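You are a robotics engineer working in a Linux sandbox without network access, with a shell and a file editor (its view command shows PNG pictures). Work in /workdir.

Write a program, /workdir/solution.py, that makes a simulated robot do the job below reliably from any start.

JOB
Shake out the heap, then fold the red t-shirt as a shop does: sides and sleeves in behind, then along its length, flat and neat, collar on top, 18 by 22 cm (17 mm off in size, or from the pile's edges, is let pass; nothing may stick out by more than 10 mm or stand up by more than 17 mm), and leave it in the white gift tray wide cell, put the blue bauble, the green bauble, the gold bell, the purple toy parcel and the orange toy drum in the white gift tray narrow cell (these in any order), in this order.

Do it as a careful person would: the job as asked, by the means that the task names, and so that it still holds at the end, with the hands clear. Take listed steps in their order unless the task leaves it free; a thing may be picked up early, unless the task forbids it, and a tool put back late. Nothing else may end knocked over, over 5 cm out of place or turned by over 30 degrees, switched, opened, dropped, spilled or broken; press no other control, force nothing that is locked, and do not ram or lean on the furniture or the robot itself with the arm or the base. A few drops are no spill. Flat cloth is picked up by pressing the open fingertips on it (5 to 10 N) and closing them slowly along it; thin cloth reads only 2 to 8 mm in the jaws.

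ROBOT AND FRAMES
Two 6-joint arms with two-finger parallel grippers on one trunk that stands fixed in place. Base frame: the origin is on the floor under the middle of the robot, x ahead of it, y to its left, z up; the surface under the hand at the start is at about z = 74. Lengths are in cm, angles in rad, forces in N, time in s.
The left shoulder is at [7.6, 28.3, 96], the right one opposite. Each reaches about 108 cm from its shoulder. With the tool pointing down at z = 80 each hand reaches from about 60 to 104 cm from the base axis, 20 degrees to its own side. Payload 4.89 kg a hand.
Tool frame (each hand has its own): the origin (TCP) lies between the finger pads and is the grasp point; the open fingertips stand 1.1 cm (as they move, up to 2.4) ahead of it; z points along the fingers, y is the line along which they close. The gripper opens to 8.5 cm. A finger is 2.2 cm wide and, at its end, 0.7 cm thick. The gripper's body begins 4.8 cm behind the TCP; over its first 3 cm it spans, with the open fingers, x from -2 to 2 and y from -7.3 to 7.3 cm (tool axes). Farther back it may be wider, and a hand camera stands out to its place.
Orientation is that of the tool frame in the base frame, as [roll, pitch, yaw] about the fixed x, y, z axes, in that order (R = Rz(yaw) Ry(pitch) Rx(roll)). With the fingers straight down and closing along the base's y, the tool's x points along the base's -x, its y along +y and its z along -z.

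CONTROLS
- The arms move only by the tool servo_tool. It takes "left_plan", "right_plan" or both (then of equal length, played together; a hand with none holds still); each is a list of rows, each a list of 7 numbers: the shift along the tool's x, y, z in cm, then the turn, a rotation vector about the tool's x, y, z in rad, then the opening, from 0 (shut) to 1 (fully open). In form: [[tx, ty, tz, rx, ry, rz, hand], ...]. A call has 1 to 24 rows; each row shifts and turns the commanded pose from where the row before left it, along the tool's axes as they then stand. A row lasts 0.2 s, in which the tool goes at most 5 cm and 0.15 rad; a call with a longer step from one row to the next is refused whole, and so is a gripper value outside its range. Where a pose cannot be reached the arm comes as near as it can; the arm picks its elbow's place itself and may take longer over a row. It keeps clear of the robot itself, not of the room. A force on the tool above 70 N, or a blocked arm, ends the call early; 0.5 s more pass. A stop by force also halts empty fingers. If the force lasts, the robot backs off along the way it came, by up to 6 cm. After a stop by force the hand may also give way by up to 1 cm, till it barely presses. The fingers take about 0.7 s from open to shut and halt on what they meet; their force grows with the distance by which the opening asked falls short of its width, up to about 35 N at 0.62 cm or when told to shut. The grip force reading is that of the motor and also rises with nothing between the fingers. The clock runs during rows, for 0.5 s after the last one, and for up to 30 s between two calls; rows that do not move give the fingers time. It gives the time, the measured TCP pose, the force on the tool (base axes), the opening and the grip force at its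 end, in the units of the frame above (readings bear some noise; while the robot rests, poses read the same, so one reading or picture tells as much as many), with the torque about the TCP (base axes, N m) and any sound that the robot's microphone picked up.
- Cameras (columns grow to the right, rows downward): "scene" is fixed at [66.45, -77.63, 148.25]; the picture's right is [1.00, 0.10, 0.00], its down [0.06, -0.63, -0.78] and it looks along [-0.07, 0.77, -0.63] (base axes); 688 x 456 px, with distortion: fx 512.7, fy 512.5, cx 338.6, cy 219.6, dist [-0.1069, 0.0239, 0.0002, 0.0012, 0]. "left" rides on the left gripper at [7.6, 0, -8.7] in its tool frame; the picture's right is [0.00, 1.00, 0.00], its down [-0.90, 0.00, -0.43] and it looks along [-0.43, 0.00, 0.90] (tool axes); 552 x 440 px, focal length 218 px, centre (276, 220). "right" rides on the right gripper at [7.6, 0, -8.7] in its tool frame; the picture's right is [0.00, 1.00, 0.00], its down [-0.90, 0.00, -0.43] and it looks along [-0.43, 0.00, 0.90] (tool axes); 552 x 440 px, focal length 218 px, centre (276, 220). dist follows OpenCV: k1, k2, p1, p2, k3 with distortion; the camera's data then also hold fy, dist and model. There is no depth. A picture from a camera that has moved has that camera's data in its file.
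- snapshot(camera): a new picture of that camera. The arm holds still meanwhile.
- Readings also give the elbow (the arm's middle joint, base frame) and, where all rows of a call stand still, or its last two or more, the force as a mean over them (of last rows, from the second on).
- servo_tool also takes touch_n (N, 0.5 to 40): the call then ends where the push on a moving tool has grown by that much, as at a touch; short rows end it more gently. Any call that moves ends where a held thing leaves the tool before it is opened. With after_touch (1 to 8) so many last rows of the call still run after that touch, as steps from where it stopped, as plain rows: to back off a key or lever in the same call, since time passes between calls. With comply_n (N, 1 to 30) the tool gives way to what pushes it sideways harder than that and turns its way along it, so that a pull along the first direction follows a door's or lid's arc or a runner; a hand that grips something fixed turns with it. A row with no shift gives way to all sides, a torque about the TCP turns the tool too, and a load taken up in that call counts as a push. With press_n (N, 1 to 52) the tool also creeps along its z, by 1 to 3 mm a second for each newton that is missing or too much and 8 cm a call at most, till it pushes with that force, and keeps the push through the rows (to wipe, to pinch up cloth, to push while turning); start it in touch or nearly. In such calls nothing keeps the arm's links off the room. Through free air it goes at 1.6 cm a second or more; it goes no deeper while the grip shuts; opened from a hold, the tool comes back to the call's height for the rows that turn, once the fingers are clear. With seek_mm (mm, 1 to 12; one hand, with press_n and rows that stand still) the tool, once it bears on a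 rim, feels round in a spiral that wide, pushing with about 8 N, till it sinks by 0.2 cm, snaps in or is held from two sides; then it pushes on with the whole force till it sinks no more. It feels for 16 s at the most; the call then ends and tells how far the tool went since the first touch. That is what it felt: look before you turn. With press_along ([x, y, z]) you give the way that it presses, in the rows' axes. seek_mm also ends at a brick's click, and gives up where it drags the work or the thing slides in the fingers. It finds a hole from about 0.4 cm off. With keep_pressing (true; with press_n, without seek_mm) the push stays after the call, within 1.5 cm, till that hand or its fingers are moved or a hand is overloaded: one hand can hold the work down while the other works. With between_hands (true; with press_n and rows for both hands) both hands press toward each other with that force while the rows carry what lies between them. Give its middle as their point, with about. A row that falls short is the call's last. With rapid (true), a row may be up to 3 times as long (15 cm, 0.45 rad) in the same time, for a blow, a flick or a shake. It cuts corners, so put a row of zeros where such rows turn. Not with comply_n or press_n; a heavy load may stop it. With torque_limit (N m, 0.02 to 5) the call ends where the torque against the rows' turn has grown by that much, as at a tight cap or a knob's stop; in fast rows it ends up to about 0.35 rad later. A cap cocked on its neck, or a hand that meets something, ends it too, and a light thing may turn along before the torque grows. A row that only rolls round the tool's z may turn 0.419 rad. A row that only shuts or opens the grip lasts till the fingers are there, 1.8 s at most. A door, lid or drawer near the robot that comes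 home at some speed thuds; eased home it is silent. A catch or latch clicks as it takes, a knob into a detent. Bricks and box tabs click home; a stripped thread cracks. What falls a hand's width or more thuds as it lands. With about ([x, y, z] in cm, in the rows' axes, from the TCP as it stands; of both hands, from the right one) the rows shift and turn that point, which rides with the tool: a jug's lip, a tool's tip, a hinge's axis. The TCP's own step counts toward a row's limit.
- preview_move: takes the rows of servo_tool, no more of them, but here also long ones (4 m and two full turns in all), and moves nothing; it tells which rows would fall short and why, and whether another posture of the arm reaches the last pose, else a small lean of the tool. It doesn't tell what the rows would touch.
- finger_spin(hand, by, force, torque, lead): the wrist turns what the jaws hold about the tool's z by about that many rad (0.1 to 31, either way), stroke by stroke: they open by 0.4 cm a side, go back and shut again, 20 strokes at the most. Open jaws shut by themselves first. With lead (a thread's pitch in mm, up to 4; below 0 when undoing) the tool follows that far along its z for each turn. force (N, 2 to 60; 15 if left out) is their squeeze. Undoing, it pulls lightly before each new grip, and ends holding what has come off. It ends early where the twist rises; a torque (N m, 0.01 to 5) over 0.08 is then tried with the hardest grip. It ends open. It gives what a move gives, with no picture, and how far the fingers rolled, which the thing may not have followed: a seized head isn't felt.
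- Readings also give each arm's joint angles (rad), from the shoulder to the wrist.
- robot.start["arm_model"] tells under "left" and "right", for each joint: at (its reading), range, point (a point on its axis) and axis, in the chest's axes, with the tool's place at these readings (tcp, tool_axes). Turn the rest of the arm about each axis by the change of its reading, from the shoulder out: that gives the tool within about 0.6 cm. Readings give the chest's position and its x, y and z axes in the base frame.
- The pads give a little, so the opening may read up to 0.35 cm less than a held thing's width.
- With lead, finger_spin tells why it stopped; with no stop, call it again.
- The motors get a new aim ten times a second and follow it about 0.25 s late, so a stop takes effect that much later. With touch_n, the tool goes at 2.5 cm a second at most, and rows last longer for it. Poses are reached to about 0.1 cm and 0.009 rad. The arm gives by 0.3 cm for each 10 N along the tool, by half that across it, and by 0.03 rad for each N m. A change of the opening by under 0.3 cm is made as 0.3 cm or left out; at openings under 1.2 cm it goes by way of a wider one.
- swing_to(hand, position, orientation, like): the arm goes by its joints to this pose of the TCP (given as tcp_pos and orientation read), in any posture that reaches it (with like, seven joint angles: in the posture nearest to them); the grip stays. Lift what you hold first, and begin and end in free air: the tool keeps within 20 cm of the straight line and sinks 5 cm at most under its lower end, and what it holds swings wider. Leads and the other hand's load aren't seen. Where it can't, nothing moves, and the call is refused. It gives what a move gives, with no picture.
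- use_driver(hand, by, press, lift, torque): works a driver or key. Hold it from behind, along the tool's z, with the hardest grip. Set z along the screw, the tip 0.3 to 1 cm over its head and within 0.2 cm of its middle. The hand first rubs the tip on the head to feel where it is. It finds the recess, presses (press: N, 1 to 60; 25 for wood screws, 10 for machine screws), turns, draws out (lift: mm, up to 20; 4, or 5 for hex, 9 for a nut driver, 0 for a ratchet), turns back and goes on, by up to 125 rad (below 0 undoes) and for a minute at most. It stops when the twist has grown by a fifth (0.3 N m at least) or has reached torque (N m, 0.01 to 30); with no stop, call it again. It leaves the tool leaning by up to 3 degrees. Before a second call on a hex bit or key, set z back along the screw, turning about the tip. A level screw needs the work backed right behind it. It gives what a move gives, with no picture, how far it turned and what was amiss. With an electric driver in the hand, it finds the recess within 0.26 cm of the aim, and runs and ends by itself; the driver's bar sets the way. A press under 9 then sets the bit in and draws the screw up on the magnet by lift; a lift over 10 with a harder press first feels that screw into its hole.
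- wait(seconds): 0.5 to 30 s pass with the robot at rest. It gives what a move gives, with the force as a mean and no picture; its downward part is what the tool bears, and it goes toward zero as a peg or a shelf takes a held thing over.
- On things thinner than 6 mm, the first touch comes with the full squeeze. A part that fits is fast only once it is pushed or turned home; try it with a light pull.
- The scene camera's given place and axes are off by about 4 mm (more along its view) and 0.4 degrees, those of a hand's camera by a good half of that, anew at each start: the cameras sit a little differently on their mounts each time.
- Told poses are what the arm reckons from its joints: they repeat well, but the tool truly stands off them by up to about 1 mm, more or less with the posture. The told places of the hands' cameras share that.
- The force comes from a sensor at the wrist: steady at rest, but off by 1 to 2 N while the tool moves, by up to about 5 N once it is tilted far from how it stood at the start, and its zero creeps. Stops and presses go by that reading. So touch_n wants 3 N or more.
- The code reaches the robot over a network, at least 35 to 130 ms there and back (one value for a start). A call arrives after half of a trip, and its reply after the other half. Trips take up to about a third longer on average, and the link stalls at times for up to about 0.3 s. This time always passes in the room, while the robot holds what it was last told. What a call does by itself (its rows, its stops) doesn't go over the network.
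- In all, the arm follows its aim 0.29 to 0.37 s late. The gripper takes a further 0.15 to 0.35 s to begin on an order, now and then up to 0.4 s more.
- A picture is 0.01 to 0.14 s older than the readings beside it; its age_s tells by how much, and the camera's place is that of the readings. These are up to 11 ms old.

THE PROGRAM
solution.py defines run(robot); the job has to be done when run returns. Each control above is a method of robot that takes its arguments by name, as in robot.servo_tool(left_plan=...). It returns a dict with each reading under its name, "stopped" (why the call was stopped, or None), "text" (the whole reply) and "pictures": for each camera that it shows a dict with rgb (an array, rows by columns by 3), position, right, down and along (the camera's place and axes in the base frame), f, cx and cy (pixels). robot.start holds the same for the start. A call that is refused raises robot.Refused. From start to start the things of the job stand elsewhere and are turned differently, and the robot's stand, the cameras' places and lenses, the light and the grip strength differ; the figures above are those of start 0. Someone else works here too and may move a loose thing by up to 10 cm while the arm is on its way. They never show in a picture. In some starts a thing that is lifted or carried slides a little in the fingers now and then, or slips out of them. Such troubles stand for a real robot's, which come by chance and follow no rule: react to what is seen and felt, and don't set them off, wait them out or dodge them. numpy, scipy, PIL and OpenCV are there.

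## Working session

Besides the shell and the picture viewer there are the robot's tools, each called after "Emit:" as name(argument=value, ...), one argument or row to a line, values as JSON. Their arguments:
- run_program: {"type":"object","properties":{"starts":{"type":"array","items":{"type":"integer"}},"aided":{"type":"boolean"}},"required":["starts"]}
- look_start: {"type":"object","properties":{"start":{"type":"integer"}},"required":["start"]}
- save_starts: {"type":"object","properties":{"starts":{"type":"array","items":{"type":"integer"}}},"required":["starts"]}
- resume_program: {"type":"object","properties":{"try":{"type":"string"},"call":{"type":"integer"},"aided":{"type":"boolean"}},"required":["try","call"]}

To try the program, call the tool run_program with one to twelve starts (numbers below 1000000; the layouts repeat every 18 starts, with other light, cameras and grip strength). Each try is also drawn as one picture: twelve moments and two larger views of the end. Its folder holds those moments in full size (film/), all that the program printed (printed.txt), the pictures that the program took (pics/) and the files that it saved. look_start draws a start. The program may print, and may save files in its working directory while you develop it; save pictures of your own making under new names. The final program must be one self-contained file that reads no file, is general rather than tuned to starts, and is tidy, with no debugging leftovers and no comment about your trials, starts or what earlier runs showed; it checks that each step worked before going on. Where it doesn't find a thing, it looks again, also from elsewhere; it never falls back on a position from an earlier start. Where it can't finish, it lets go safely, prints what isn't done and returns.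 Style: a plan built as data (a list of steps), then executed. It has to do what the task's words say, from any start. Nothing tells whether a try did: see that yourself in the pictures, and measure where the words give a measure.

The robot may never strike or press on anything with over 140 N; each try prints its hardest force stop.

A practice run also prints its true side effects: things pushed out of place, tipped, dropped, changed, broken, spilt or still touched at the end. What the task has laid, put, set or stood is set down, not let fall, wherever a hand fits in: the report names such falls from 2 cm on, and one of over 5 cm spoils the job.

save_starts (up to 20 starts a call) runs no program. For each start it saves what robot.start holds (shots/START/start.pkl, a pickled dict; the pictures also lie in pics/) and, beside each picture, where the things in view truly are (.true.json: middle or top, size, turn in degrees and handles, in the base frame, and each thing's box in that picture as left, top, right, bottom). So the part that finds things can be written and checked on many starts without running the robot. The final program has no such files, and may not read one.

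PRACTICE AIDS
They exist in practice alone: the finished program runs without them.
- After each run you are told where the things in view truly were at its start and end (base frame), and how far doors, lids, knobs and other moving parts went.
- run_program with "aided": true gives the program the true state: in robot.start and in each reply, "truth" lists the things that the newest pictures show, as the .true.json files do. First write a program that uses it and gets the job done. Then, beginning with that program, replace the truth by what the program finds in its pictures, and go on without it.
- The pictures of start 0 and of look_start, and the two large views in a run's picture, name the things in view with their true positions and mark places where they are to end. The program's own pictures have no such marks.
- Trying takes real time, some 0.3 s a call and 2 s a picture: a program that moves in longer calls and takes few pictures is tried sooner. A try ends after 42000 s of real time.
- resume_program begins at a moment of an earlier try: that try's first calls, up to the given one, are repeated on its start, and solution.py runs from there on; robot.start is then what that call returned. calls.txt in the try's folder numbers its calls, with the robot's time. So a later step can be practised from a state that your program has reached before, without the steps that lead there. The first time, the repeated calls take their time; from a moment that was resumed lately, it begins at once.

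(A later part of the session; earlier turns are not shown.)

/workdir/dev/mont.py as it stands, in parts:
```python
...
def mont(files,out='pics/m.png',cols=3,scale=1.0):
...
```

```bash
cd /workdir && cat dev/mont.py dev/pile.py dev/spans.py dev/ov.py; cat shots/*/pics/*scene*.true.json 2>/dev/null | head -c 3000
```

```text
import sys,cv2,numpy as np,os
def mont(files,out='pics/m.png',cols=3,scale=1.0):
    ims=[]
    for f in files:
        im=cv2.imread(f) if isinstance(f,str) else f
        if scale!=1: im=cv2.resize(im,None,fx=scale,fy=scale,interpolation=cv2.INTER_AREA if scale<1 else cv2.INTER_CUBIC)
        if isinstance(f,str): im=cv2.putText(im.copy(),'/'.join(f.split('/')[-3:]).replace('/pics','').replace('.png',''),(4,14),0,0.45,(0,255,255),1)
        ims.append(im)
    H=max(i.shape[0] for i in ims);W=max(i.shape[1] for i in ims)
    cols=min(cols,len(ims)); rows=-(-len(ims)//cols)
    M=np.zeros((rows*H,cols*W,3),np.uint8)
    for k,i in enumerate(ims): M[k//cols*H:k//cols*H+i.shape[0],k%cols*W:k%cols*W+i.shape[1]]=i
    cv2.imwrite(out,M)
if __name__=='__main__':
    mont(sys.argv[3:],cols=int(sys.argv[1]),scale=float(sys.argv[2]))
import sys; sys.path.insert(0,'/workdir/dev')
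from tools import *
from scipy import ndimage
ims=[]
for f in sys.argv[1:]:
    c=load(f); p=c['position']
    # find pile centre
    im=ortho(c,p[0]-22,p[0]+18,p[1]-20,p[1]+20,10,75.6,False).astype(np.float32)
    b,g,r=np.moveaxis(im/(im.sum(-1,keepdims=True)+12),-1,0)
    red=(r-g>0.11)&(g-b<0.05)
    red=cv2.morphologyEx(red.astype(np.uint8),cv2.MORPH_OPEN,np.ones((5,5)))
    lab,n=ndimage.label(cv2.morphologyEx(red,cv2.MORPH_CLOSE,np.ones((15,15)))); m=lab==1+np.argmax(np.bincount(lab.ravel())[1:])
    pts=np.argwhere(m&(red>0)); rect=cv2.minAreaRect(pts[:,::-1].astype(np.float32))
    xs=pts[:,0]; x0,x1=xs.min(),xs.max()
    ws=[np.ptp(pts[abs(xs-(x0+(x1-x0)*s))<3,1])/10 for s in (0.1,0.3,0.5,0.7,0.8,0.87)]
    print(f[5:],'rect',np.round(np.array(rect[1])/10,1),'len',(x1-x0)/10,'widths',ws)
    im=im.astype(np.uint8); cv2.polylines(im,[cv2.boxPoints(rect).astype(np.int32)],True,(0,255,255))
    cx,cy=map(int,rect[0]); im=np.pad(im,((100,100),(100,100),(0,0)))[cy+100-155:cy+100+175,cx+100-150:cx+100+150]
    im=cv2.resize(im,None,fx=1.4,fy=1.4); cv2.putText(im,f.split('/')[1],(5,15),0,0.5,(0,255,255))
    ims.append(im)
mont(ims,out='/workdir/pics/m.png',cols=min(4,len(ims)) if len(ims)!=6 else 3)
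import re,sys,glob,numpy as np
for d in sorted(glob.glob('/workdir/runs/'+sys.argv[1])):
    kind='first'; pin=None; out=''; tr=None
    for l in open(d+'/log.txt'):
        m=re.match(r'\s+(pinch|taut|lost|laid) t=\S+ l(\[.*?\]) F(\[.*?\]) o=(\S+) g=(\d+) r(\[.*?\]) F(\[.*?\]) o=(\S+) g=(\d+)',l)
        if l.startswith('round'): kind=l.split()[1]
        if l.startswith('end'): kind='first'
        if 'TRUE' in l: tr=np.array(eval(l.split('TRUE')[1].split('neck')[0]))
        if m:
            L,R=np.array(eval(m[2])),np.array(eval(m[6])); sp=np.linalg.norm(L-R)
            if m[1]=='pinch':
                pin=(sp,m[4],m[8]); ins=[]
                if kind!='first':
                    C=tr[:2] if kind=='hem' else tr[2:]
                    ins=[round(float(np.linalg.norm(C[:,:2]-P[:2],axis=1).min()),1) for P in (L,R)]+[round(float(np.linalg.norm(C[0]-C[1])),1)]
            elif m[1] in('taut','lost'):
                out='%s %-7s pinch %.1f o %s %s ins %s | %s %.1f Fy %d %d o %s %s g %s %s'%(d[-7:],kind,*pin,ins,m[1],sp,eval(m[3])[1],eval(m[7])[1],m[4],m[8],m[5],m[9])
                if m[1]=='lost': print(out)
        if l.startswith('drape'):
            print(out,'| m',l.split('match')[1].split()[0],'tr',l.split('trail')[1].split()[0],'hem %.1f'%np.linalg.norm(tr[0]-tr[1]))
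import sys,cv2
sys.path.insert(0,'/workdir/dev')
from tools import *
# usage: ov.py x0 x1 y0 y1 s z cols files...
x0,x1,y0,y1,s,z=map(float,sys.argv[1:7])
ims=[]
for f in sys.argv[8:]:
    im=ortho(load(f),x0,x1,y0,y1,s,z)
    cv2.putText(im,'/'.join(f.split('/')[-3:]).replace('/pics','').replace('.png',''),(30,im.shape[0]-6),0,0.45,(255,255,255),1)
    ims.append(im)
mont(ims,out='/workdir/pics/m.png',cols=int(sys.argv[7]))
{"time_s": 0.0, "things": [{"name": "white gift tray wide cell", "top": [56.0, 23.6, 74.4], "size": [23.5, 27.5], "yaw": -90.0}, {"name": "red t-shirt", "centre": [50.0, -19.2, 77.6], "corners": [[47.4, -29.7, 74.8], [59.2, -24.9, 77.1], [52.9, -10.1, 74.2], [41.7, -13.5, 75.1]], "top_z": 86.2, "own_corners": [[43.8, -19.6, 74.1], [49.0, -19.1, 74.1], [53.7, -28.8, 74.1], [45.5, -12.3, 74.1]], "lies_open": 0.18, "neck": [56.6, -20.7, 75.0], "box": [233, 271, 328, 381]}, {"name": "blue bauble", "centre": [37.0, 11.4, 76.5], "size": [3.5, 3.5, 4.0], "yaw": -86.0, "tilt": 0, "foot_top_z": [74.5, 78.5], "box": [242, 204, 257, 220]}, {"name": "white gift tray narrow cell", "top": [56.0, 8.6, 74.4], "size": [6.0, 27.5], "yaw": -90.0}, {"name": "green bauble", "centre": [37.4, 5.4, 76.5], "size": [3.5, 3.5, 4.0], "yaw": -86.0, "tilt": 0, "foot_top_z": [74.5, 78.5], "box": [237, 222, 253, 238]}, {"name": "gold bell", "centre": [36.7, 17.4, 75.9], "size": [3.2, 3.2, 3.0], "yaw": -86.0, "tilt": 0, "foot_top_z": [74.4, 77.4], "box": [248, 191, 262, 208]}, {"name": "purple toy parcel", "centre": [36.3, 23.4, 75.8], "size": [3.0, 3.0, 2.8], "yaw": -80.0, "tilt": 0, "foot_top_z": [74.4, 77.2], "box": [251, 177, 265, 193]}, {"name": "orange toy drum", "centre": [35.9, 29.4, 75.7], "size": [3.0, 3.0, 2.6], "yaw": -86.0, "tilt": 0, "foot_top_z": [74.4, 77.0], "box":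 [255, 164, 268, 178]}, {"name": "white gift tray", "centre": [56.0, 20.5, 76.0], "size": [30.4, 28.1, 4.0], "yaw": -90.0, "tilt": 0, "foot_top_z": [74.0, 78.0], "box": [264, 152, 396, 247]}, {"name": "trimmings card", "centre": [36.7, 17.4, 74.4], "size": [30.0, 5.5, 0.8], "yaw": -86.0, "tilt": 0, "foot_top_z": [74.0, 74.8], "box": [231, 169, 274, 247]}, {"name": "checked tea towel", "centre": [89.7, 12.1, 76.9], "corners": [[84.2, 5.4, 75.9], [97.2, 2.0, 74.6], [88.7, 21.5, 74.1], [81.0, 22.6, 76.1]], "top_z": 83.4, "own_corners": [[81.0, 22.6, 76.1], [88.7, 21.5, 74.1], [95.7, 1.6, 74.2], [83.9, 17.1, 80.3]], "lies_open": 0.16, "box": [441, 190, 531, 267]}]}{"time_s": 0.0, "things": [{"name": "white gift tray wide cell", "top": [56.0, 18.6, 74.4], "size": [23.5, 27.5], "yaw": -90.0}, {"name": "red t-shirt", "centre": [49.0, -25.9, 77.6], "corners": [[46.1, -34.9, 74.2], [57.2, -31.5, 75.1], [51.6, -15.4, 74.8], [39.8, -20.1, 77.1]], "top_z": 86.2, "own_corners": [[55.2, -25.4, 74.1], [49.9, -25.9, 74.1], [45.3, -16.2, 74.1], [53.4, -32.7, 74.1]], "lies_open": 0.18, "neck": [42.4, -24.4, 75.0], "box": [269, 269, 366, 350]}, {"name": "blue bauble", "centre": [35.7, 10.2, 76.5], "size": [3.5, 3.5, 4.0], "yaw": -87.0, "tilt": 0, "foot_top_z": [74.5, 78.5], "box": [197, 243, 211, 258]}, {"name": "white gift tray narrow cell", "top": [56.0, 3.6, 74.4], "size": [6.0, 27.5], "yaw": -90.0}, {"name": "green bauble", "centre": [36.0, 4.2, 76.5], "size": [3.5, 3.5, 4.0], "yaw": -87.0, "tilt": 0, "foot_top_z": [74.5, 78.5], "box": [206, 254, 221, 269]}, {"name": "gold bell", "centre": [35.3, 16.1, 75.9], "size":
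```

```bash
cd /workdir && for s in 11 14 16 10 5 15 1 3; do echo $s $(grep -E "^fold|^pile|^lay" runs/026_start$s/log.txt | tail -4| cut -c1-170 | tr '\n' '|'); done; ls runs/026_start11/pics | head -50; python3 dev/spans.py '026_*'
```

```text
11 lay len 42.92 collar err 0.22 widths 31.5 30.7 down [-1.0, 0.09] neck off -0.09 star v 11.02|fold t=184 left edge range 1.8 1.55 widths 28.75 30.7 23.4 24.4 24.7 neck to edge 8.33 len 42.96 0.36 star v 10.67|fold t=209 right edge range 1.1 1.02 widths 16.7 16.5 16.6 16.7 17.25 neck to edge 9.47 len 43.4 0.12 star v 10.45|pile t=257 len 22.4 width 18.55 widths 16.5 17.2 18.1 18.2 17.9 star u 0.78 axis [1.0, -0.02]|
14 lay len 42.61 collar err 0.29 widths 31.2 29.6 down [-1.0, -0.06] neck off 0.17 star v 11.14|fold t=168 left edge range 1.2 1.01 widths 27.2 32.5 23.8 23.4 23.4 neck to edge 9.17 len 42.86 0.15 star v 10.62|fold t=192 right edge range 1.7 1.51 widths 16.7 15.9 16.2 16.5 17.6 neck to edge 7.55 len 42.32 0.19 star v 10.25|pile t=240 len 21.1 width 18.0 widths 15.1 16.0 17.0 17.55 17.85 star u -0.66 axis [1.0, 0.0]|
16 lay len 42.65 collar err 0.39 widths 31.7 30.3 down [-0.99, 0.12] neck off -0.21 star v 11.0|fold t=185 left edge range 2.0 1.75 widths 30.55 31.45 24.2 24.5 24.6 neck to edge 8.6 len 42.2 0.56 star v 10.52|fold t=210 right edge range 7.8 7.83 widths 17.8 16.8 15.8 15.7 18.35 neck to edge 8.21 len 42.45 0.38 star v 10.46|pile t=257 len 22.2 width 18.28 widths 16.1 17.0 17.9 18.3 17.4 star u -0.58 axis [1.0, -0.02]|
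10 lay len 41.99 collar err 0.16 widths 31.5 31.1 down [-1.0, 0.02] neck off -0.21 star v 10.89|fold t=113 left edge range 1.0 0.45 widths 27.6 32.1 24.6 24.3 23.5 neck to edge 8.97 len 43.35 0.23 star v 11.12|fold t=138 right edge range 1.9 1.28 widths 17.1 16.5 16.9 17.3 17.3 neck to edge 8.09 len 43.02 0.21 star v 10.51|pile t=191 len 21.8 width 18.96 widths 16.2 17.7 18.2 18.8 18.05 star u 1.06 axis [1.0, -0.09]|
5 lay len 42.41 collar err 0.32 widths 31.2 29.6 down [-1.0, 0.09] neck off -0.23 star v 11.18|fold t=173 left edge range 1.3 1.23 widths 29.9 30.4 23.8 24.2 24.3 neck to edge 7.78 len 42.45 0.33 star v 10.81|fold t=198 right edge range 2.1 1.96 widths 16.7 16.7 16.7 17.1 18.6 neck to edge 9.84 len 42.52 0.14 star v 10.53|pile t=245 len 22.2 width 19.63 widths 16.7 17.7 18.7 19.6 19.4 star u 0.83 axis [1.0, -0.02]|
15 lay len 41.98 collar err 0.15 widths 31.5 30.7 down [-1.0, -0.05] neck off 0.08 star v 10.73|fold t=240 left edge range 1.1 1.03 widths 28.3 31.7 24.2 23.9 24.1 neck to edge 8.87 len 41.69 0.18 star v 10.65|fold t=268 right edge range 0.9 0.93 widths 17.2 16.6 16.6 17.0 17.7 neck to edge 8.54 len 42.39 0.31 star v 10.28|pile t=316 len 21.5 width 20.67 widths 16.35 16.9 18.2 20.1 20.6 star u -0.34 axis [1.0, -0.07]|
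1 lay len 42.65 collar err 0.17 widths 32.4 32.1 down [-1.0, -0.03] neck off 0.11 star v 11.25|fold t=268 left edge range 0.8 0.79 widths 28.2 30.9 24.3 24.7 24.4 neck to edge 8.44 len 43.02 0.23 star v 10.67|fold t=293 right edge range 0.6 0.68 widths 17.7 17.5 18.0 18.1 17.9 neck to edge 9.02 len 43.19 0.22 star v 10.38|pile t=341 len 22.4 width 20.8 widths 17.3 18.4 19.7 20.5 20.05 star u 0.34 axis [1.0, 0.0]|
3 lay len 42.48 collar err 0.1 widths 31.7 31.7 down [-1.0, 0.0] neck off -0.19 star v 11.27|fold t=122 left edge range 0.7 0.58 widths 27.5 30.5 24.3 24.3 23.9 neck to edge 8.22 len 43.05 0.13 star v 10.92|fold t=148 right edge range 0.4 0.38 widths 18.1 18.3 18.3 18.5 18.6 neck to edge 10.24 len 43.13 0.07 star v 10.6|pile t=200 len 23.1 width 22.27 widths 20.75 21.3 20.9 21.7 21.9 star u 1.72 axis [0.02, 1.0]|
000_left.json
000_left.png
000_right.json
000_right.png
000_scene.json
000_scene.png
002_right.json
002_right.png
004_right.json
004_right.png
005_scene.json
005_scene.png
015_scene.json
015_scene.png
019_left.json
019_left.png
035_right.json
035_right.png
036_scene.json
036_scene.png
051_right.json
051_right.png
052_scene.json
052_scene.png
067_right.json
067_right.png
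068_scene.json
068_scene.png
082_right.json
082_right.png
083_scene.json
083_scene.png
094_right.json
094_right.png
095_scene.json
095_scene.png
107_right.json
107_right.png
108_scene.json
108_scene.png
110_left.json
110_left.png
117_left.json
117_left.png
132_left.json
132_left.png
133_scene.json
133_scene.png
137_right.json
137_right.png
_start1 first   pinch 38.7 o 0.49 0.33 ins [] | taut 46.0 Fy -3 3 o 0.43 0.40 g 21 4 | m 0.94 tr -1 hem 28.2
_start1 sleeves pinch 41.1 o 0.36 0.59 ins [1.4, 2.1, 41.0] | lost 48.3 Fy -1 1 o 0.00 0.40 g 17 21
_start1 first   pinch 41.5 o 0.40 0.36 ins [] | taut 47.4 Fy -2 3 o 0.40 0.40 g 6 8 | m 0.95 tr -1 hem 30.8
_start1 hem     pinch 28.9 o 0.40 0.26 ins [2.1, 1.6, 30.8] | taut 32.8 Fy -4 3 o 0.23 0.23 g 20 18 | m 0.92 tr 1.0 hem 27.1
_start1 hem     pinch 25.3 o 0.63 0.33 ins [1.9, 2.3, 27.1] | taut 33.1 Fy -3 3 o 0.40 0.33 g 21 21 | m 0.91 tr 1.0 hem 28.0
_start1 hem     pinch 25.9 o 0.43 0.26 ins [2.4, 2.0, 28.0] | taut 32.5 Fy -2 3 o 0.43 0.26 g 5 21 | m 0.94 tr 1.0 hem 30.3
start10 first   pinch 42.2 o 0.35 0.43 ins [] | taut 48.0 Fy -3 3 o 0.35 0.43 g 38 10 | m 0.95 tr -1 hem 30.5
start10 hem     pinch 29.0 o 0.39 0.31 ins [1.9, 1.8, 30.5] | taut 32.0 Fy -2 3 o 0.23 0.31 g 38 10 | m 0.93 tr 1.0 hem 30.9
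start11 first   pinch 35.4 o 0.41 0.20 ins [] | taut 47.9 Fy -3 3 o 0.41 0.20 g 7 6 | m 0.94 tr -1 hem 27.7
start11 sleeves pinch 43.8 o 0.32 0.32 ins [1.5, 1.9, 46.0] | taut 51.4 Fy -3 3 o 0.28 0.32 g 23 23 | m 0.95 tr 1.0 hem 31.4
start11 sleeves pinch 40.9 o 0.48 0.36 ins [3.0, 4.1, 47.3] | taut 46.2 Fy -3 3 o 0.48 0.36 g 4 22 | m 0.92 tr -1.0 hem 30.2
start11 hem     pinch 29.3 o 0.28 0.43 ins [1.9, 1.6, 30.2] | taut 33.0 Fy -3 3 o 0.24 0.41 g 23 5 | m 0.92 tr 1.0 hem 27.8
start12 first   pinch 44.1 o 0.43 0.24 ins [] | lost 53.2 Fy 0 1 o 0.43 0.00 g 29 24
start12 first   pinch 36.2 o 0.41 0.36 ins [] | lost 48.6 Fy 1 1 o 0.41 0.00 g 10 23
start12 first   pinch 40.8 o 0.36 0.36 ins [] | taut 46.9 Fy -2 3 o 0.36 0.36 g 8 10 | m 0.94 tr -1 hem 27.0
start12 hem     pinch 27.3 o 0.60 0.17 ins [0.9, 0.5, 27.0] | taut 30.7 Fy -2 3 o 0.36 0.17 g 29 29 | m 0.92 tr 1.0 hem 25.6
start12 hem     pinch 26.2 o 0.41 0.29 ins [0.9, 1.6, 25.6] | taut 33.7 Fy -3 3 o 0.36 0.24 g 29 5 | m 0.91 tr 1.0 hem 24.1
start12 hem     pinch 24.6 o 0.36 0.36 ins [0.8, 1.4, 24.1] | taut 33.7 Fy -3 3 o 0.36 0.24 g 29 4 | m 0.91 tr 1.0 hem 24.2
start12 hem     pinch 26.2 o 0.67 0.24 ins [1.1, 1.7, 24.2] | taut 34.1 Fy -2 2 o 0.31 0.24 g 29 11 | m 0.93 tr 1.0 hem 29.6
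start13 first   pinch 31.1 o 0.40 0.16 ins [] | taut 45.4 Fy -2 2 o 0.40 0.16 g 22 22 | m 0.91 tr -1 hem 26.9
start13 sleeves pinch 40.9 o 0.29 0.40 ins [1.2, 1.5, 42.2] | taut 50.6 Fy -1 2 o 0.29 0.36 g 22 8 | m 0.95 tr 1.0 hem 31.4
start13 sleeves pinch 42.2 o 0.43 0.53 ins [3.0, 1.5, 46.0] | taut 48.7 Fy -3 3 o 0.43 0.53 g 22 4 | m 0.95 tr -1.0 hem 30.8
start13 hem     pinch 29.2 o 0.20 0.20 ins [1.7, 0.7, 30.8] | taut 34.2 Fy -2 3 o 0.16 0.20 g 24 22 | m 0.91 tr 1.0 hem 26.6
start13 hem     pinch 26.3 o 0.24 0.43 ins [1.6, 2.6, 26.6] | lost 36.3 Fy 0 1 o 0.24 0.00 g 22 18
start13 first   pinch 39.4 o 0.36 0.43 ins [] | taut 45.7 Fy -3 2 o 0.36 0.43 g 23 23 | m 0.95 tr -1 hem 18.4
start13 sleeves pinch 39.7 o 0.29 0.40 ins [1.0, 1.3, 41.2] | taut 46.2 Fy -3 3 o 0.24 0.40 g 23 22 | m 0.9 tr 1.0 hem 31.9
start13 hem     pinch 29.2 o 0.16 0.40 ins [2.9, 3.3, 31.9] | taut 33.5 Fy -3 3 o 0.16 0.20 g 22 23 | m 0.91 tr -1.0 hem 28.2
start13 hem     pinch 28.8 o 0.32 0.29 ins [1.3, 7.2, 28.2] | taut 33.1 Fy -2 2 o 0.32 0.24 g 23 4 | m 0.9 tr -1.0 hem 28.2
start14 first   pinch 45.2 o 0.45 0.45 ins [] | taut 51.3 Fy -2 2 o 0.45 0.45 g 34 8 | m 0.93 tr -1 hem 28.4
start14 sleeves pinch 44.4 o 0.28 0.28 ins [1.6, 1.9, 47.5] | taut 49.8 Fy -2 2 o 0.28 0.28 g 34 34 | m 0.95 tr 1.0 hem 32.4
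start14 sleeves pinch 41.6 o 0.56 0.35 ins [3.2, 2.9, 47.2] | taut 47.0 Fy -2 3 o 0.53 0.35 g 24 34 | m 0.94 tr -1.0 hem 32.4
start14 hem     pinch 30.1 o 0.17 0.24 ins [2.3, 1.9, 32.4] | taut 34.2 Fy -3 2 o 0.10 0.21 g 34 34 | m 0.92 tr 1.0 hem 26.6
start15 first   pinch 34.6 o 0.36 0.36 ins [] | taut 45.0 Fy -2 2 o 0.36 0.39 g 5 8 | m 0.95 tr -1 hem 27.3
start15 sleeves pinch 42.3 o 0.27 0.27 ins [1.4, 2.2, 45.2] | taut 50.8 Fy -2 3 o 0.27 0.27 g 25 24 | m 0.94 tr 1.0 hem 31.2
start15 sleeves pinch 40.4 o 0.36 0.63 ins [2.9, 3.4, 45.9] | lost 48.8 Fy 0 1 o 0.33 0.00 g 25 18
start15 first   pinch 37.3 o 0.48 0.75 ins [] | taut 41.7 Fy -2 3 o 0.48 0.75 g 16 24 | m 0.95 tr -1 hem 30.1
start15 hem     pinch 28.3 o 0.24 0.24 ins [2.4, 1.0, 30.1] | taut 31.6 Fy -3 3 o 0.21 0.24 g 21 24 | m 0.94 tr 1.0 hem 29.9
start16 first   pinch 38.8 o 0.40 0.29 ins [] | taut 48.0 Fy -3 2 o 0.40 0.32 g 8 10 | m 0.93 tr -1 hem 28.6
start16 sleeves pinch 44.3 o 0.36 0.43 ins [1.4, 1.6, 47.0] | taut 50.4 Fy -3 3 o 0.36 0.24 g 9 37 | m 0.96 tr 1.0 hem 32.3
start16 sleeves pinch 43.3 o 0.40 0.48 ins [2.7, 3.1, 48.4] | taut 46.8 Fy -3 2 o 0.40 0.48 g 37 11 | m 0.94 tr -1.0 hem 32.3
start16 hem     pinch 30.2 o 0.40 0.20 ins [2.4, 1.9, 32.3] | taut 34.0 Fy -4 3 o 0.40 0.20 g 11 14 | m 0.93 tr 1.0 hem 28.2
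start17 first   pinch 42.0 o 0.33 0.48 ins [] | taut 52.5 Fy -3 3 o 0.33 0.48 g 20 20 | m 0.93 tr -1 hem 28.4
start17 sleeves pinch 40.6 o 0.33 0.27 ins [1.3, 3.3, 43.5] | taut 48.5 Fy -3 3 o 0.27 0.24 g 20 17 | m 0.93 tr 1.0 hem 31.2
start17 sleeves pinch 40.7 o 0.45 0.33 ins [2.0, 2.0, 43.7] | taut 49.8 Fy -3 3 o 0.45 0.33 g 20 20 | m 0.96 tr -1.0 hem 31.4
start17 hem     pinch 29.6 o 0.36 0.27 ins [2.2, 2.2, 31.4] | taut 34.1 Fy -1 0 o 0.09 0.27 g 0 4 | m 0.66 tr 1.0 hem 22.0
start17 first   pinch 32.0 o 0.39 0.36 ins [] | taut 39.0 Fy -3 3 o 0.21 0.36 g 20 20 | m 0.76 tr -1 hem 15.1
start17 first   pinch 41.7 o 0.24 0.33 ins [] | taut 48.1 Fy -3 3 o 0.24 0.36 g 20 20 | m 0.95 tr -1 hem 27.9
start17 hem     pinch 25.5 o 0.36 0.24 ins [2.2, 2.2, 27.9] | taut 31.5 Fy -4 3 o 0.33 0.24 g 20 20 | m 0.89 tr 1.0 hem 25.8
start17 first   pinch 38.4 o 0.45 0.39 ins [] | taut 46.4 Fy -3 3 o 0.39 0.33 g 5 20 | m 0.91 tr -1 hem 28.0
start17 hem     pinch 26.3 o 0.72 0.45 ins [2.8, 1.9, 28.0] | taut 30.2 Fy -3 2 o 0.36 0.24 g 20 20 | m 0.89 tr 1.0 hem 28.0
_start3 first   pinch 45.2 o 0.39 0.37 ins [] | taut 50.7 Fy -3 4 o 0.37 0.37 g 10 10 | m 0.94 tr -1 hem 31.1
_start3 hem     pinch 28.7 o 0.39 0.37 ins [2.7, 1.6, 31.1] | taut 32.1 Fy -3 2 o 0.39 0.32 g 14 9 | m 0.94 tr 1.0 hem 30.5
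_start5 first   pinch 35.5 o 0.52 0.35 ins [] | taut 44.7 Fy -2 3 o 0.49 0.41 g 24 7 | m 0.94 tr -1 hem 26.2
_start5 sleeves pinch 41.6 o 0.32 0.32 ins [2.0, 1.3, 43.0] | taut 51.0 Fy -2 3 o 0.32 0.32 g 24 24 | m 0.96 tr 1.0 hem 31.7
_start5 sleeves pinch 42.0 o 0.49 0.43 ins [3.3, 1.9, 47.1] | taut 48.1 Fy -2 2 o 0.49 0.41 g 5 24 | m 0.93 tr -1.0 hem 30.8
_start5 hem     pinch 28.9 o 0.35 0.49 ins [2.3, 1.1, 30.8] | taut 32.6 Fy -3 3 o 0.32 0.41 g 8 5 | m 0.93 tr 1.0 hem 28.3
_start8 first   pinch 45.7 o 0.32 0.41 ins [] | taut 52.4 Fy -2 3 o 0.32 0.41 g 29 9 | m 0.94 tr -1 hem 29.6
_start8 sleeves pinch 43.2 o 0.41 0.43 ins [1.3, 2.8, 46.8] | lost 49.0 Fy 0 0 o 0.00 0.43 g 18 4
_start8 first   pinch 21.5 o 0.61 0.43 ins [] | taut 31.7 Fy -2 2 o 0.55 0.43 g 28 29 | m 0.71 tr -1 hem 21.4
_start8 first   pinch 42.2 o 0.23 0.35 ins [] | taut 49.6 Fy -3 4 o 0.23 0.41 g 29 9 | m 0.94 tr -1 hem 21.4
_start8 sleeves pinch 33.8 o 0.43 0.20 ins [1.0, 3.0, 36.0] | taut 39.0 Fy -3 4 o 0.23 0.17 g 29 29 | m 0.88 tr 1.0 hem 29.4
_start8 hem     pinch 28.2 o 0.23 0.20 ins [1.9, 3.4, 29.4] | taut 32.4 Fy -3 3 o 0.20 0.20 g 29 28 | m 0.86 tr -1.0 hem 27.5
_start8 hem     pinch 30.6 o 0.55 0.23 ins [2.6, 12.7, 27.5] | taut 35.6 Fy -3 4 o 0.20 0.23 g 29 29 | m 0.89 tr -1.0 hem 25.4
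_start8 first   pinch 41.5 o 0.35 0.35 ins [] | taut 50.0 Fy -3 3 o 0.35 0.41 g 28 8 | m 0.95 tr -1 hem 30.2
```

```bash
cd /workdir && f=""; for s in 11 14 16 10 5 15 1 3; do n=$(ls runs/026_start$s/dbg_*.png | tail -1); f="$f $n"; done; python3 - $f <<'E'
import sys,cv2,numpy as np,glob
sys.path.insert(0,'dev')
from mont import mont
ims=[]
for f in sys.argv[1:]:
    im=cv2.imread(f); im=cv2.resize(im,None,fx=2.2,fy=2.2,interpolation=cv2.INTER_CUBIC); cv2.putText(im,f.split('/')[1],(5,15),0,0.5,(0,255,255)); ims.append(im)
mont(ims,cols=4)
E
```

```text
(no output)
```

View /workdir/pics/m.png

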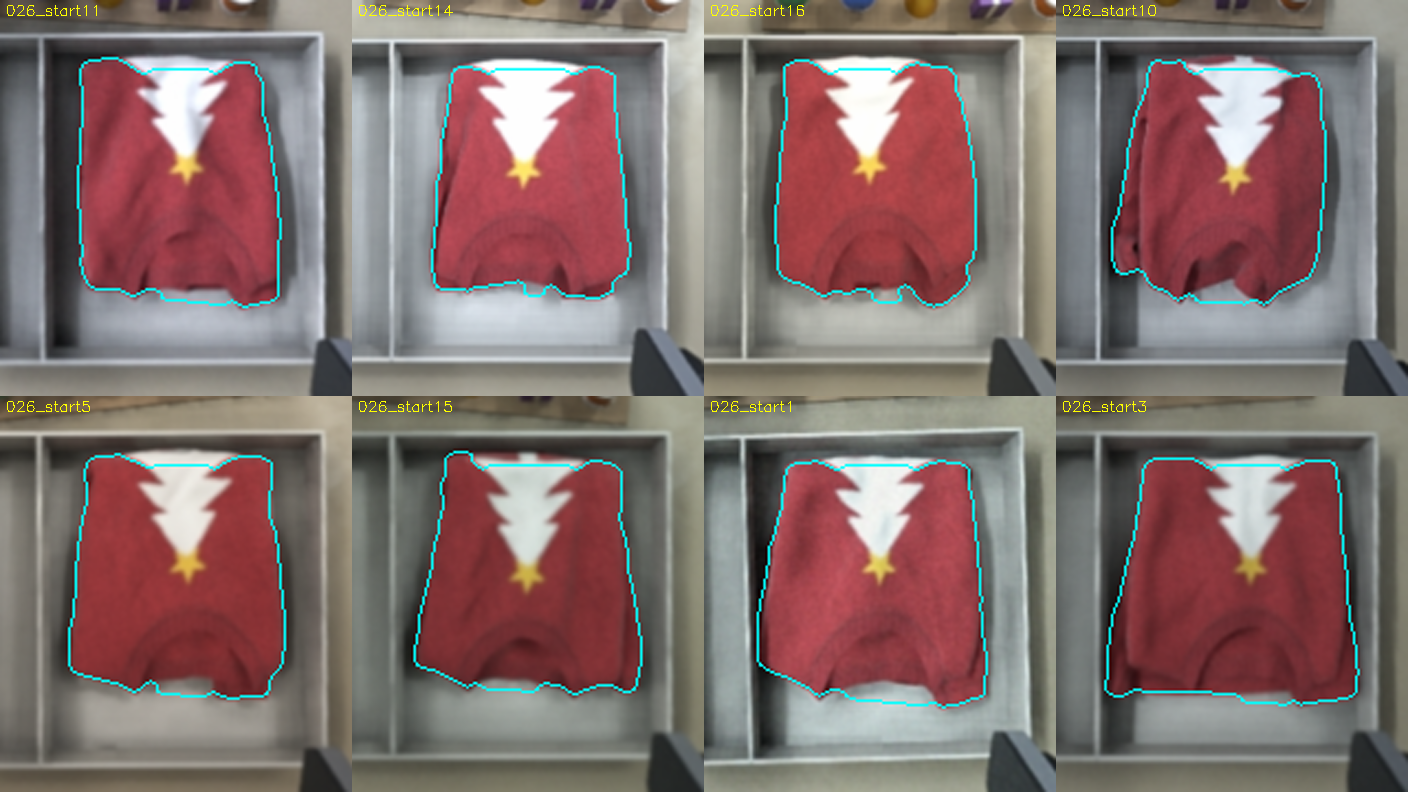

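```bash
cd /workdir && for s in 11 14 16 10 5 15 1 3; do echo $s $(grep TRUE runs/026_start$s/log.txt | tail -1); done; cat dev/height.py | head -50; python3 - <<'E'
import sys,cv2,numpy as np,glob,json
sys.path.insert(0,'dev')
from mont import mont
ims=[]
for s in (11,14,16,10,5,15,1,3):
    f=sorted(glob.glob(f'runs/026_start{s}/pics/*_scene.png'))[-1]
    im=cv2.imread(f); 
    b,g,r=np.moveaxis(im.astype(float)/(im.sum(-1,keepdims=True)+12),-1,0)
    red=cv2.morphologyEx(((r-g>0.15)&(g-b<0.05)).astype(np.uint8),cv2.MORPH_OPEN,np.ones((5,5)))
    n,lab,st,c=cv2.connectedComponentsWithStats(red); k=1+np.argmax(st[1:,4]); x,y=map(int,c[k])
    im=cv2.resize(im[y-45:y+45,x-70:x+70],None,fx=2.6,fy=2.6,interpolation=cv2.INTER_CUBIC); cv2.putText(im,str(s),(5,15),0,0.5,(0,255,255)); ims.append(im)
mont(ims,cols=4)
E
```

```text
11 TRUE [[61.3, 14.3, 74.7], [59.4, 4.0, 75.7], [54.5, 9.1, 76.2], [51.3, 4.5, 75.4]] neck [58.6, 9.3, 76.2] top 78.1 open 0.26
14 TRUE [[70.0, 24.4, 75.2], [69.3, 14.3, 75.1], [62.4, 20.3, 76.9], [63.4, 18.3, 75.9]] neck [68.4, 18.3, 75.8] top 78.6 open 0.25
16 TRUE [[66.0, 18.4, 75.4], [64.5, 9.9, 76.0], [59.0, 15.7, 77.1], [54.9, 8.2, 75.4]] neck [63.3, 13.3, 77.2] top 78.7 open 0.25
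10 TRUE [[62.2, 30.6, 75.8], [62.1, 19.4, 77.3], [56.3, 32.1, 77.9], [57.2, 24.0, 74.9]] neck [63.2, 28.5, 75.0] top 79.6 open 0.26
5 TRUE [[60.0, 27.9, 75.2], [57.9, 19.4, 75.3], [52.9, 26.9, 76.4], [49.7, 17.0, 75.1]] neck [57.9, 24.7, 75.8] top 78.3 open 0.25
15 TRUE [[59.7, 16.7, 76.1], [58.5, 3.9, 74.6], [54.0, 9.1, 76.7], [52.1, 8.2, 75.1]] neck [58.9, 8.1, 74.8] top 78.2 open 0.27
1 TRUE [[66.6, 26.1, 75.7], [64.8, 16.6, 75.6], [58.8, 19.8, 74.9], [56.4, 19.4, 75.1]] neck [64.2, 19.3, 76.0] top 78.2 open 0.27
3 TRUE [[75.9, 30.5, 75.5], [74.7, 13.2, 76.8], [67.2, 26.3, 75.9], [64.8, 21.4, 75.4]] neck [73.3, 24.9, 75.0] top 77.7 open 0.3
import sys; sys.path.insert(0,'/workdir/dev')
from tools import *
def hmap(fs,cx,cy):
    cs=[load(f) for f in fs]; zs=np.arange(74.0,80.5,0.15); S=10
    cost=[]
    for z in zs:
        g=[ortho(c,cx-15,cx+15,cy-14,cy+14,S,z,False).astype(np.float32).sum(-1) for c in cs]
        g=[np.log(a+30) for a in g]; g=[cv2.GaussianBlur(a,(0,0),0.8)-cv2.GaussianBlur(a,(0,0),4) for a in g]
        B=lambda a: cv2.GaussianBlur(a,(0,0),6)
        g=[a/np.sqrt(cv2.GaussianBlur(a*a,(0,0),3)+1e-5) for a in g]
        cost.append(sum(B(g[i]*g[j]) for i in range(len(g)) for j in range(i)))
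    cost=np.array(cost); H=zs[cost.argmax(0)]
    return H,ortho(cs[-1],cx-15,cx+15,cy-14,cy+14,S,76.6,False)
if __name__=='__main__':
    cx,cy=map(float,sys.argv[1:3]); fs=sys.argv[3:]; ims=[]
    for i in range(0,len(fs),3):
        H,im=hmap(fs[i:i+3],cx,cy)
        v=cv2.applyColorMap(np.clip((H-74.4)/5*255,0,255).astype(np.uint8),cv2.COLORMAP_TURBO)
        v=cv2.resize(v,None,fx=1.5,fy=1.5); 
        for a in range(30,290,25):
            for b in range(45,250,25): cv2.putText(v,'%.1f'%(H[a,b]-74.4),(int(b*1.5)-12,int(a*1.5)+4),0,0.4,(0,0,0))
        ims+=[cv2.resize(im,None,fx=1.5,fy=1.5),v]
    mont(ims,out='/workdir/pics/m.png',cols=4)
```

View /workdir/pics/m.png

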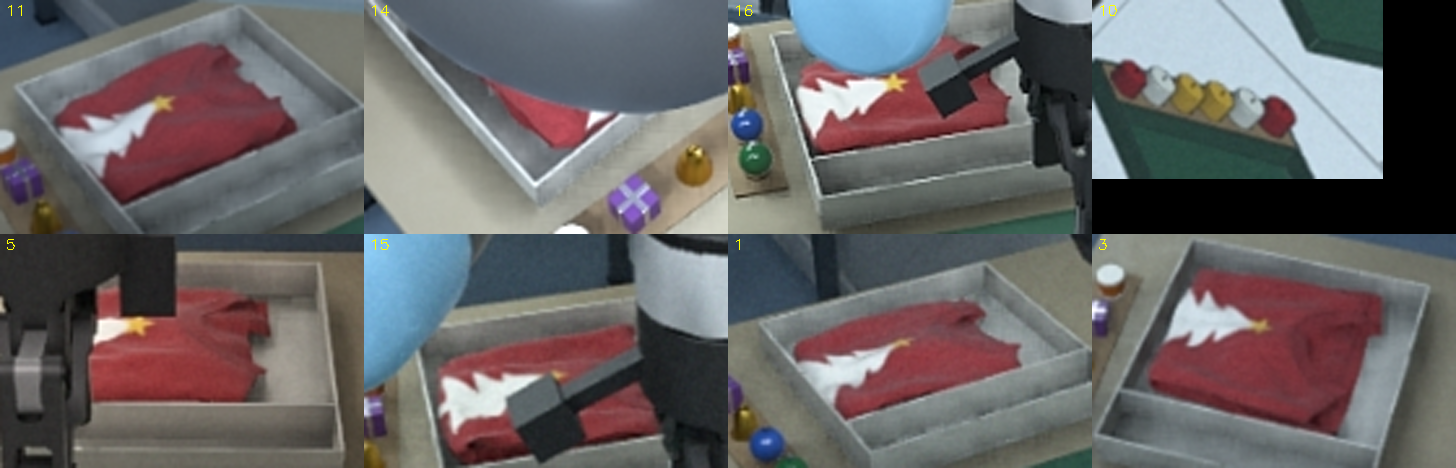

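```bash
cd /workdir && cat src/x_hang.py; for s in 15 5 1 3; do echo == $s; grep -n -B3 -A6 "snapshot" runs/026_start$s/calls.txt | grep -A8 -B8 -m1 XXXX; done; sed -n '100,125p' runs/026_start11/calls.txt | cut -c1-150; ls runs/026_start15/pics | grep png | tr '\n' ' '; nproc; free -g
```

```text
INSET, PITCH, TWISTS, TWIST, BITE, PAT = 4.3, 0.4, (), 0.0, 7.0, True
def run(robot):
    job = Job(robot); self = job; arms = job.arms
    job.mat = Mat(Chart(arms.picture("right"), (65, -26), (45, 60), height=0))
    log("mat", job.mat.centre)
    lay = Lay(job.see_shirt(), np.array([-1.0, 0.07]))
    cell = np.array([66, 23.6])
    side = np.sign(normal(lay.down)[1])
    spots = {h: (lay.place(lay.side(s, 0.5) - s * INSET, lay.collar + TOP_HALF + 0.6), lay.down, -s * normal(lay.down))
             for h, s in zip(HANDS, (side, -side))}
    self.pinch(spots, width=BITE, force=8.0, depth=0.7, pitch=PITCH)
    way = np.sign(lay.down[0])
    for hand in HANDS:
        self.grasp[hand] = turn([0, 0, -bearing(way * lay.down)]) @ self.grasp[hand]
    apart, middle = self.apart() + 0.2, (arms.spot("left") + arms.spot("right")) / 2
    log("apart", apart)
    self.carry_level([(middle, 14), (middle, 28), (cell - 9 * way * AHEAD, 28)], apart)
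    arms.picture("left"); arms.truth()
    base = dict(self.grasp)
    for twist in TWISTS:
        for h, s in zip(HANDS, (1, -1)):
            self.grasp[h] = turn([-s * twist, 0, 0]) @ base[h]
        self.carry_level([(cell - 9 * way * AHEAD, 28)], apart)
        log("twist", twist); arms.picture("left"); arms.truth()
    self.carry_level([(cell + way * x * AHEAD, height) for x, height in
                      ((-9, 22.5), (-12, 22.2), (-11.5, 20.5), (-8, 17.8), (0, 11.5), (7.0, 5.5), (9.8 - (BITE - 4) * 0.4, 2.0))], apart, step=3.0)
    arms.say("laid")
    self.release(2.4)
    def views():
        self.view_from("left", (*(cell + (6, -4)), 94), fingers_down(0, -0.3))
        self.view_from("left", (*(cell + (6, 4)), 94), fingers_down(0, -0.3))
        self.view_from("left", (*(cell + (6, 0)), 100), fingers_down(0, -0.3))
        arms.truth()
    views()
    if PAT:
        R = fingers_down()
        for dx, dy in ((-9.5, -6.5), (-9.5, 0), (-9.5, 6.5), (4, 6.5), (4, -6.5)):
            spot = cell + (dx, dy)
            arms.move({"left": [(tcp_over(spot, 5, R), R, 2.0)]})
            arms.move({"left": [(tcp_over(spot, 0.3, R),)]}, step=0.5, touch_n=6)
            arms.say("pat")
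            arms.move({"left": [(tcp_over(spot, 5, R),)]})
        views()
== 15
== 5
== 1
== 3
100 249.2 s servo_tool
101 251.0 s servo_tool
102 253.7 s servo_tool
103 254.8 s servo_tool
104 257.2 s servo_tool
105 257.3 s snapshot
106 257.7 s snapshot
107 260.7 s servo_tool
108 260.8 s preview_move
109 264.3 s servo_tool
110 264.4 s snapshot
111 264.9 s preview_move
112 266.8 s servo_tool
113 266.9 s snapshot
114 267.5 s preview_move
115 269.4 s servo_tool
116 269.5 s snapshot
117 269.8 s preview_move
118 271.2 s servo_tool
119 271.3 s snapshot
120 271.5 s preview_move
121 273.0 s servo_tool
122 273.1 s snapshot
123 273.3 s preview_move
124 275.1 s servo_tool
125 278.2 s servo_tool
000_left.png 000_right.png 000_scene.png 002_right.png 004_right.png 005_scene.png 015_scene.png 019_left.png 035_right.png 036_scene.png 052_right.png 053_scene.png 068_right.png 069_scene.png 078_scene.png 082_left.png 096_right.png 097_scene.png 110_right.png 111_scene.png 123_right.png 124_scene.png 136_right.png 137_scene.png 139_left.png 146_left.png 160_left.png 161_scene.png 165_right.png 168_right.png 171_right.png 174_right.png 177_right.png 192_right.png 195_right.png 198_right.png 201_right.png 204_right.png 207_right.png 210_right.png 223_right.png 226_right.png 229_right.png 233_right.png 236_right.png 239_right.png 242_right.png 255_right.png 258_right.png 261_right.png 264_right.png 277_right.png 280_right.png 283_right.png 286_right.png 299_right.png 302_right.png 305_right.png 308_right.png 2
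               total        used        free      shared  buff/cache   available
Mem:               3           0           3           0           0           3
Swap:              0           0           0
```

```bash
cd /workdir && f=""; for s in 11 14 16 10 5 15 1 3; do n=$(ls runs/026_start$s/pics/*_left.png | tail -2 | head -1); f="$f $n"; done; echo $f; python3 dev/mont.py 4 0.62 $f
```

```text
runs/026_start11/pics/117_left.png runs/026_start14/pics/116_left.png runs/026_start16/pics/117_left.png runs/026_start10/pics/085_left.png runs/026_start5/pics/115_left.png runs/026_start15/pics/146_left.png runs/026_start1/pics/155_left.png runs/026_start3/pics/089_left.png
```

View /workdir/pics/m.png

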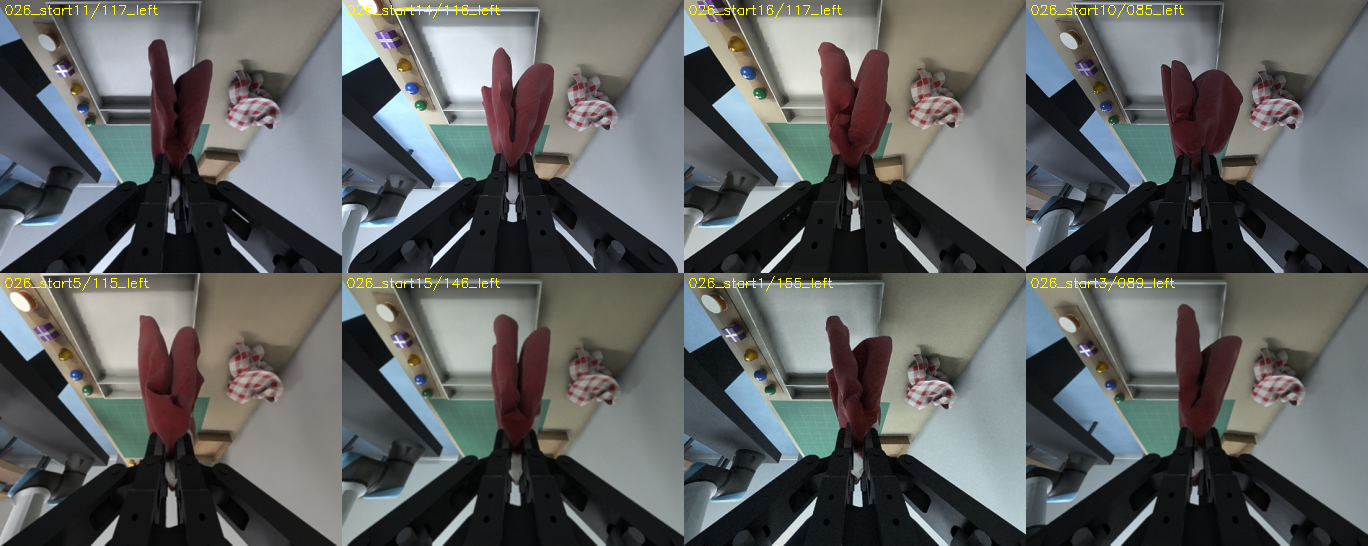

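```bash
cd /workdir && grep -E "^mat|^drape|^lay|^round|TROUBLE|laid|TRUE" runs/026_start13/log.txt | tail -22 | cut -c1-200; ls runs/026_start13/dbg* runs/026_start8/dbg*; python3 dev/mont.py 5 0.85 $(ls runs/026_start13/dbg* | tail -4) $(ls runs/026_start8/dbg* | tail -6)
```

```text
round hem 
TROUBLE t=180 spread the shirt the right hand lost what it held
     TRUE [[64.3, -12.0, 74.2], [62.1, -21.5, 75.9], [65.0, -28.8, 74.1], [74.9, -29.5, 74.1]] neck [69.7, -19.0, 74.1] top 83.2 open 0.19
     TRUE [[65.6, -15.9, 102.5], [53.5, -15.0, 88.7], [61.2, -22.3, 93.9], [61.4, -22.3, 128.7]] neck [58.6, -24.9, 117.1] top 133.9 open 0.12
   laid t=232/2771 l[76.2, -18.4, 78.1] F[0, -2, 0] o=0.36 g=22 r[76.1, -63.8, 77.9] F[0, 2, 0] o=0.43 g=23
     TRUE [[65.3, -32.2, 74.2], [74.1, -16.0, 74.2], [48.8, -32.6, 74.4], [77.8, -61.9, 74.7]] neck [60.5, -54.7, 74.2] top 77.1 open 0.61
drape t=236 apart 45.25 trail -1 match 0.95 [3.93, -20.28, -13.64, 0.01, -1.1] flat False print 62.56 ['sleeves']
round sleeves 
   laid t=260/2972 l[46.1, -18.4, 78.0] F[0, -3, 0] o=0.24 g=23 r[46.1, -64.6, 78.0] F[0, 3, 0] o=0.40 g=23
     TRUE [[80.3, -56.8, 75.0], [74.4, -25.5, 74.3], [42.4, -27.3, 74.8], [49.4, -66.7, 74.1]] neck [38.4, -50.8, 74.5] top 76.9 open 0.87
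drape t=266 apart 45.92 trail 1.0 match 0.9 [0.38, 4.35, 9.63, -0.2, -3.0] flat False print 63.92 ['hem', 'sleeves']
round hem 
   laid t=300/3222 l[80.0, -22.7, 78.0] F[0, -3, 0] o=0.16 g=22 r[80.8, -55.7, 78.0] F[0, 2, 1] o=0.20 g=23
     TRUE [[83.1, -49.2, 74.1], [80.4, -21.1, 74.1], [53.1, -20.0, 74.1], [55.1, -54.3, 74.1]] neck [45.2, -39.7, 74.5] top 77.9 open 0.82
drape t=307 apart 32.94 trail -1.0 match 0.91 [3.23, -40.1, -0.33, 0.05, -0.61] flat True print 63.2 ['hem', 'sleeves']
lay len 40.18 collar err 0.64 widths 31.7 29.6 down [0.98, 0.2] neck off 0.42 star v 10.63
round hem 
   laid t=344/3494 l[80.1, -23.0, 77.9] F[0, -1, 0] o=0.32 g=23 r[80.8, -55.5, 78.0] F[-1, 2, 1] o=0.24 g=4
     TRUE [[78.1, -50.8, 74.2], [81.7, -22.8, 74.2], [56.1, -23.0, 74.4], [61.3, -55.5, 74.1]] neck [50.7, -43.9, 74.7] top 77.0 open 0.72
drape t=350 apart 32.54 trail -1.0 match 0.9 [3.37, -34.22, -8.65, -0.03, -0.64] flat False print 63.12 ['sleeves']
round sleeves 
TROUBLE t=350 spread the shirt no cloth to pinch where a corner should be
runs/026_start13/dbg_01.png
runs/026_start13/dbg_02.png
runs/026_start13/dbg_03.png
runs/026_start13/dbg_04.png
runs/026_start13/dbg_05.png
runs/026_start13/dbg_06.png
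runs/026_start13/dbg_07.png
runs/026_start13/dbg_08.png
runs/026_start8/dbg_01.png
runs/026_start8/dbg_02.png
runs/026_start8/dbg_03.png
runs/026_start8/dbg_04.png
runs/026_start8/dbg_05.png
runs/026_start8/dbg_06.png
runs/026_start8/dbg_07.png
```

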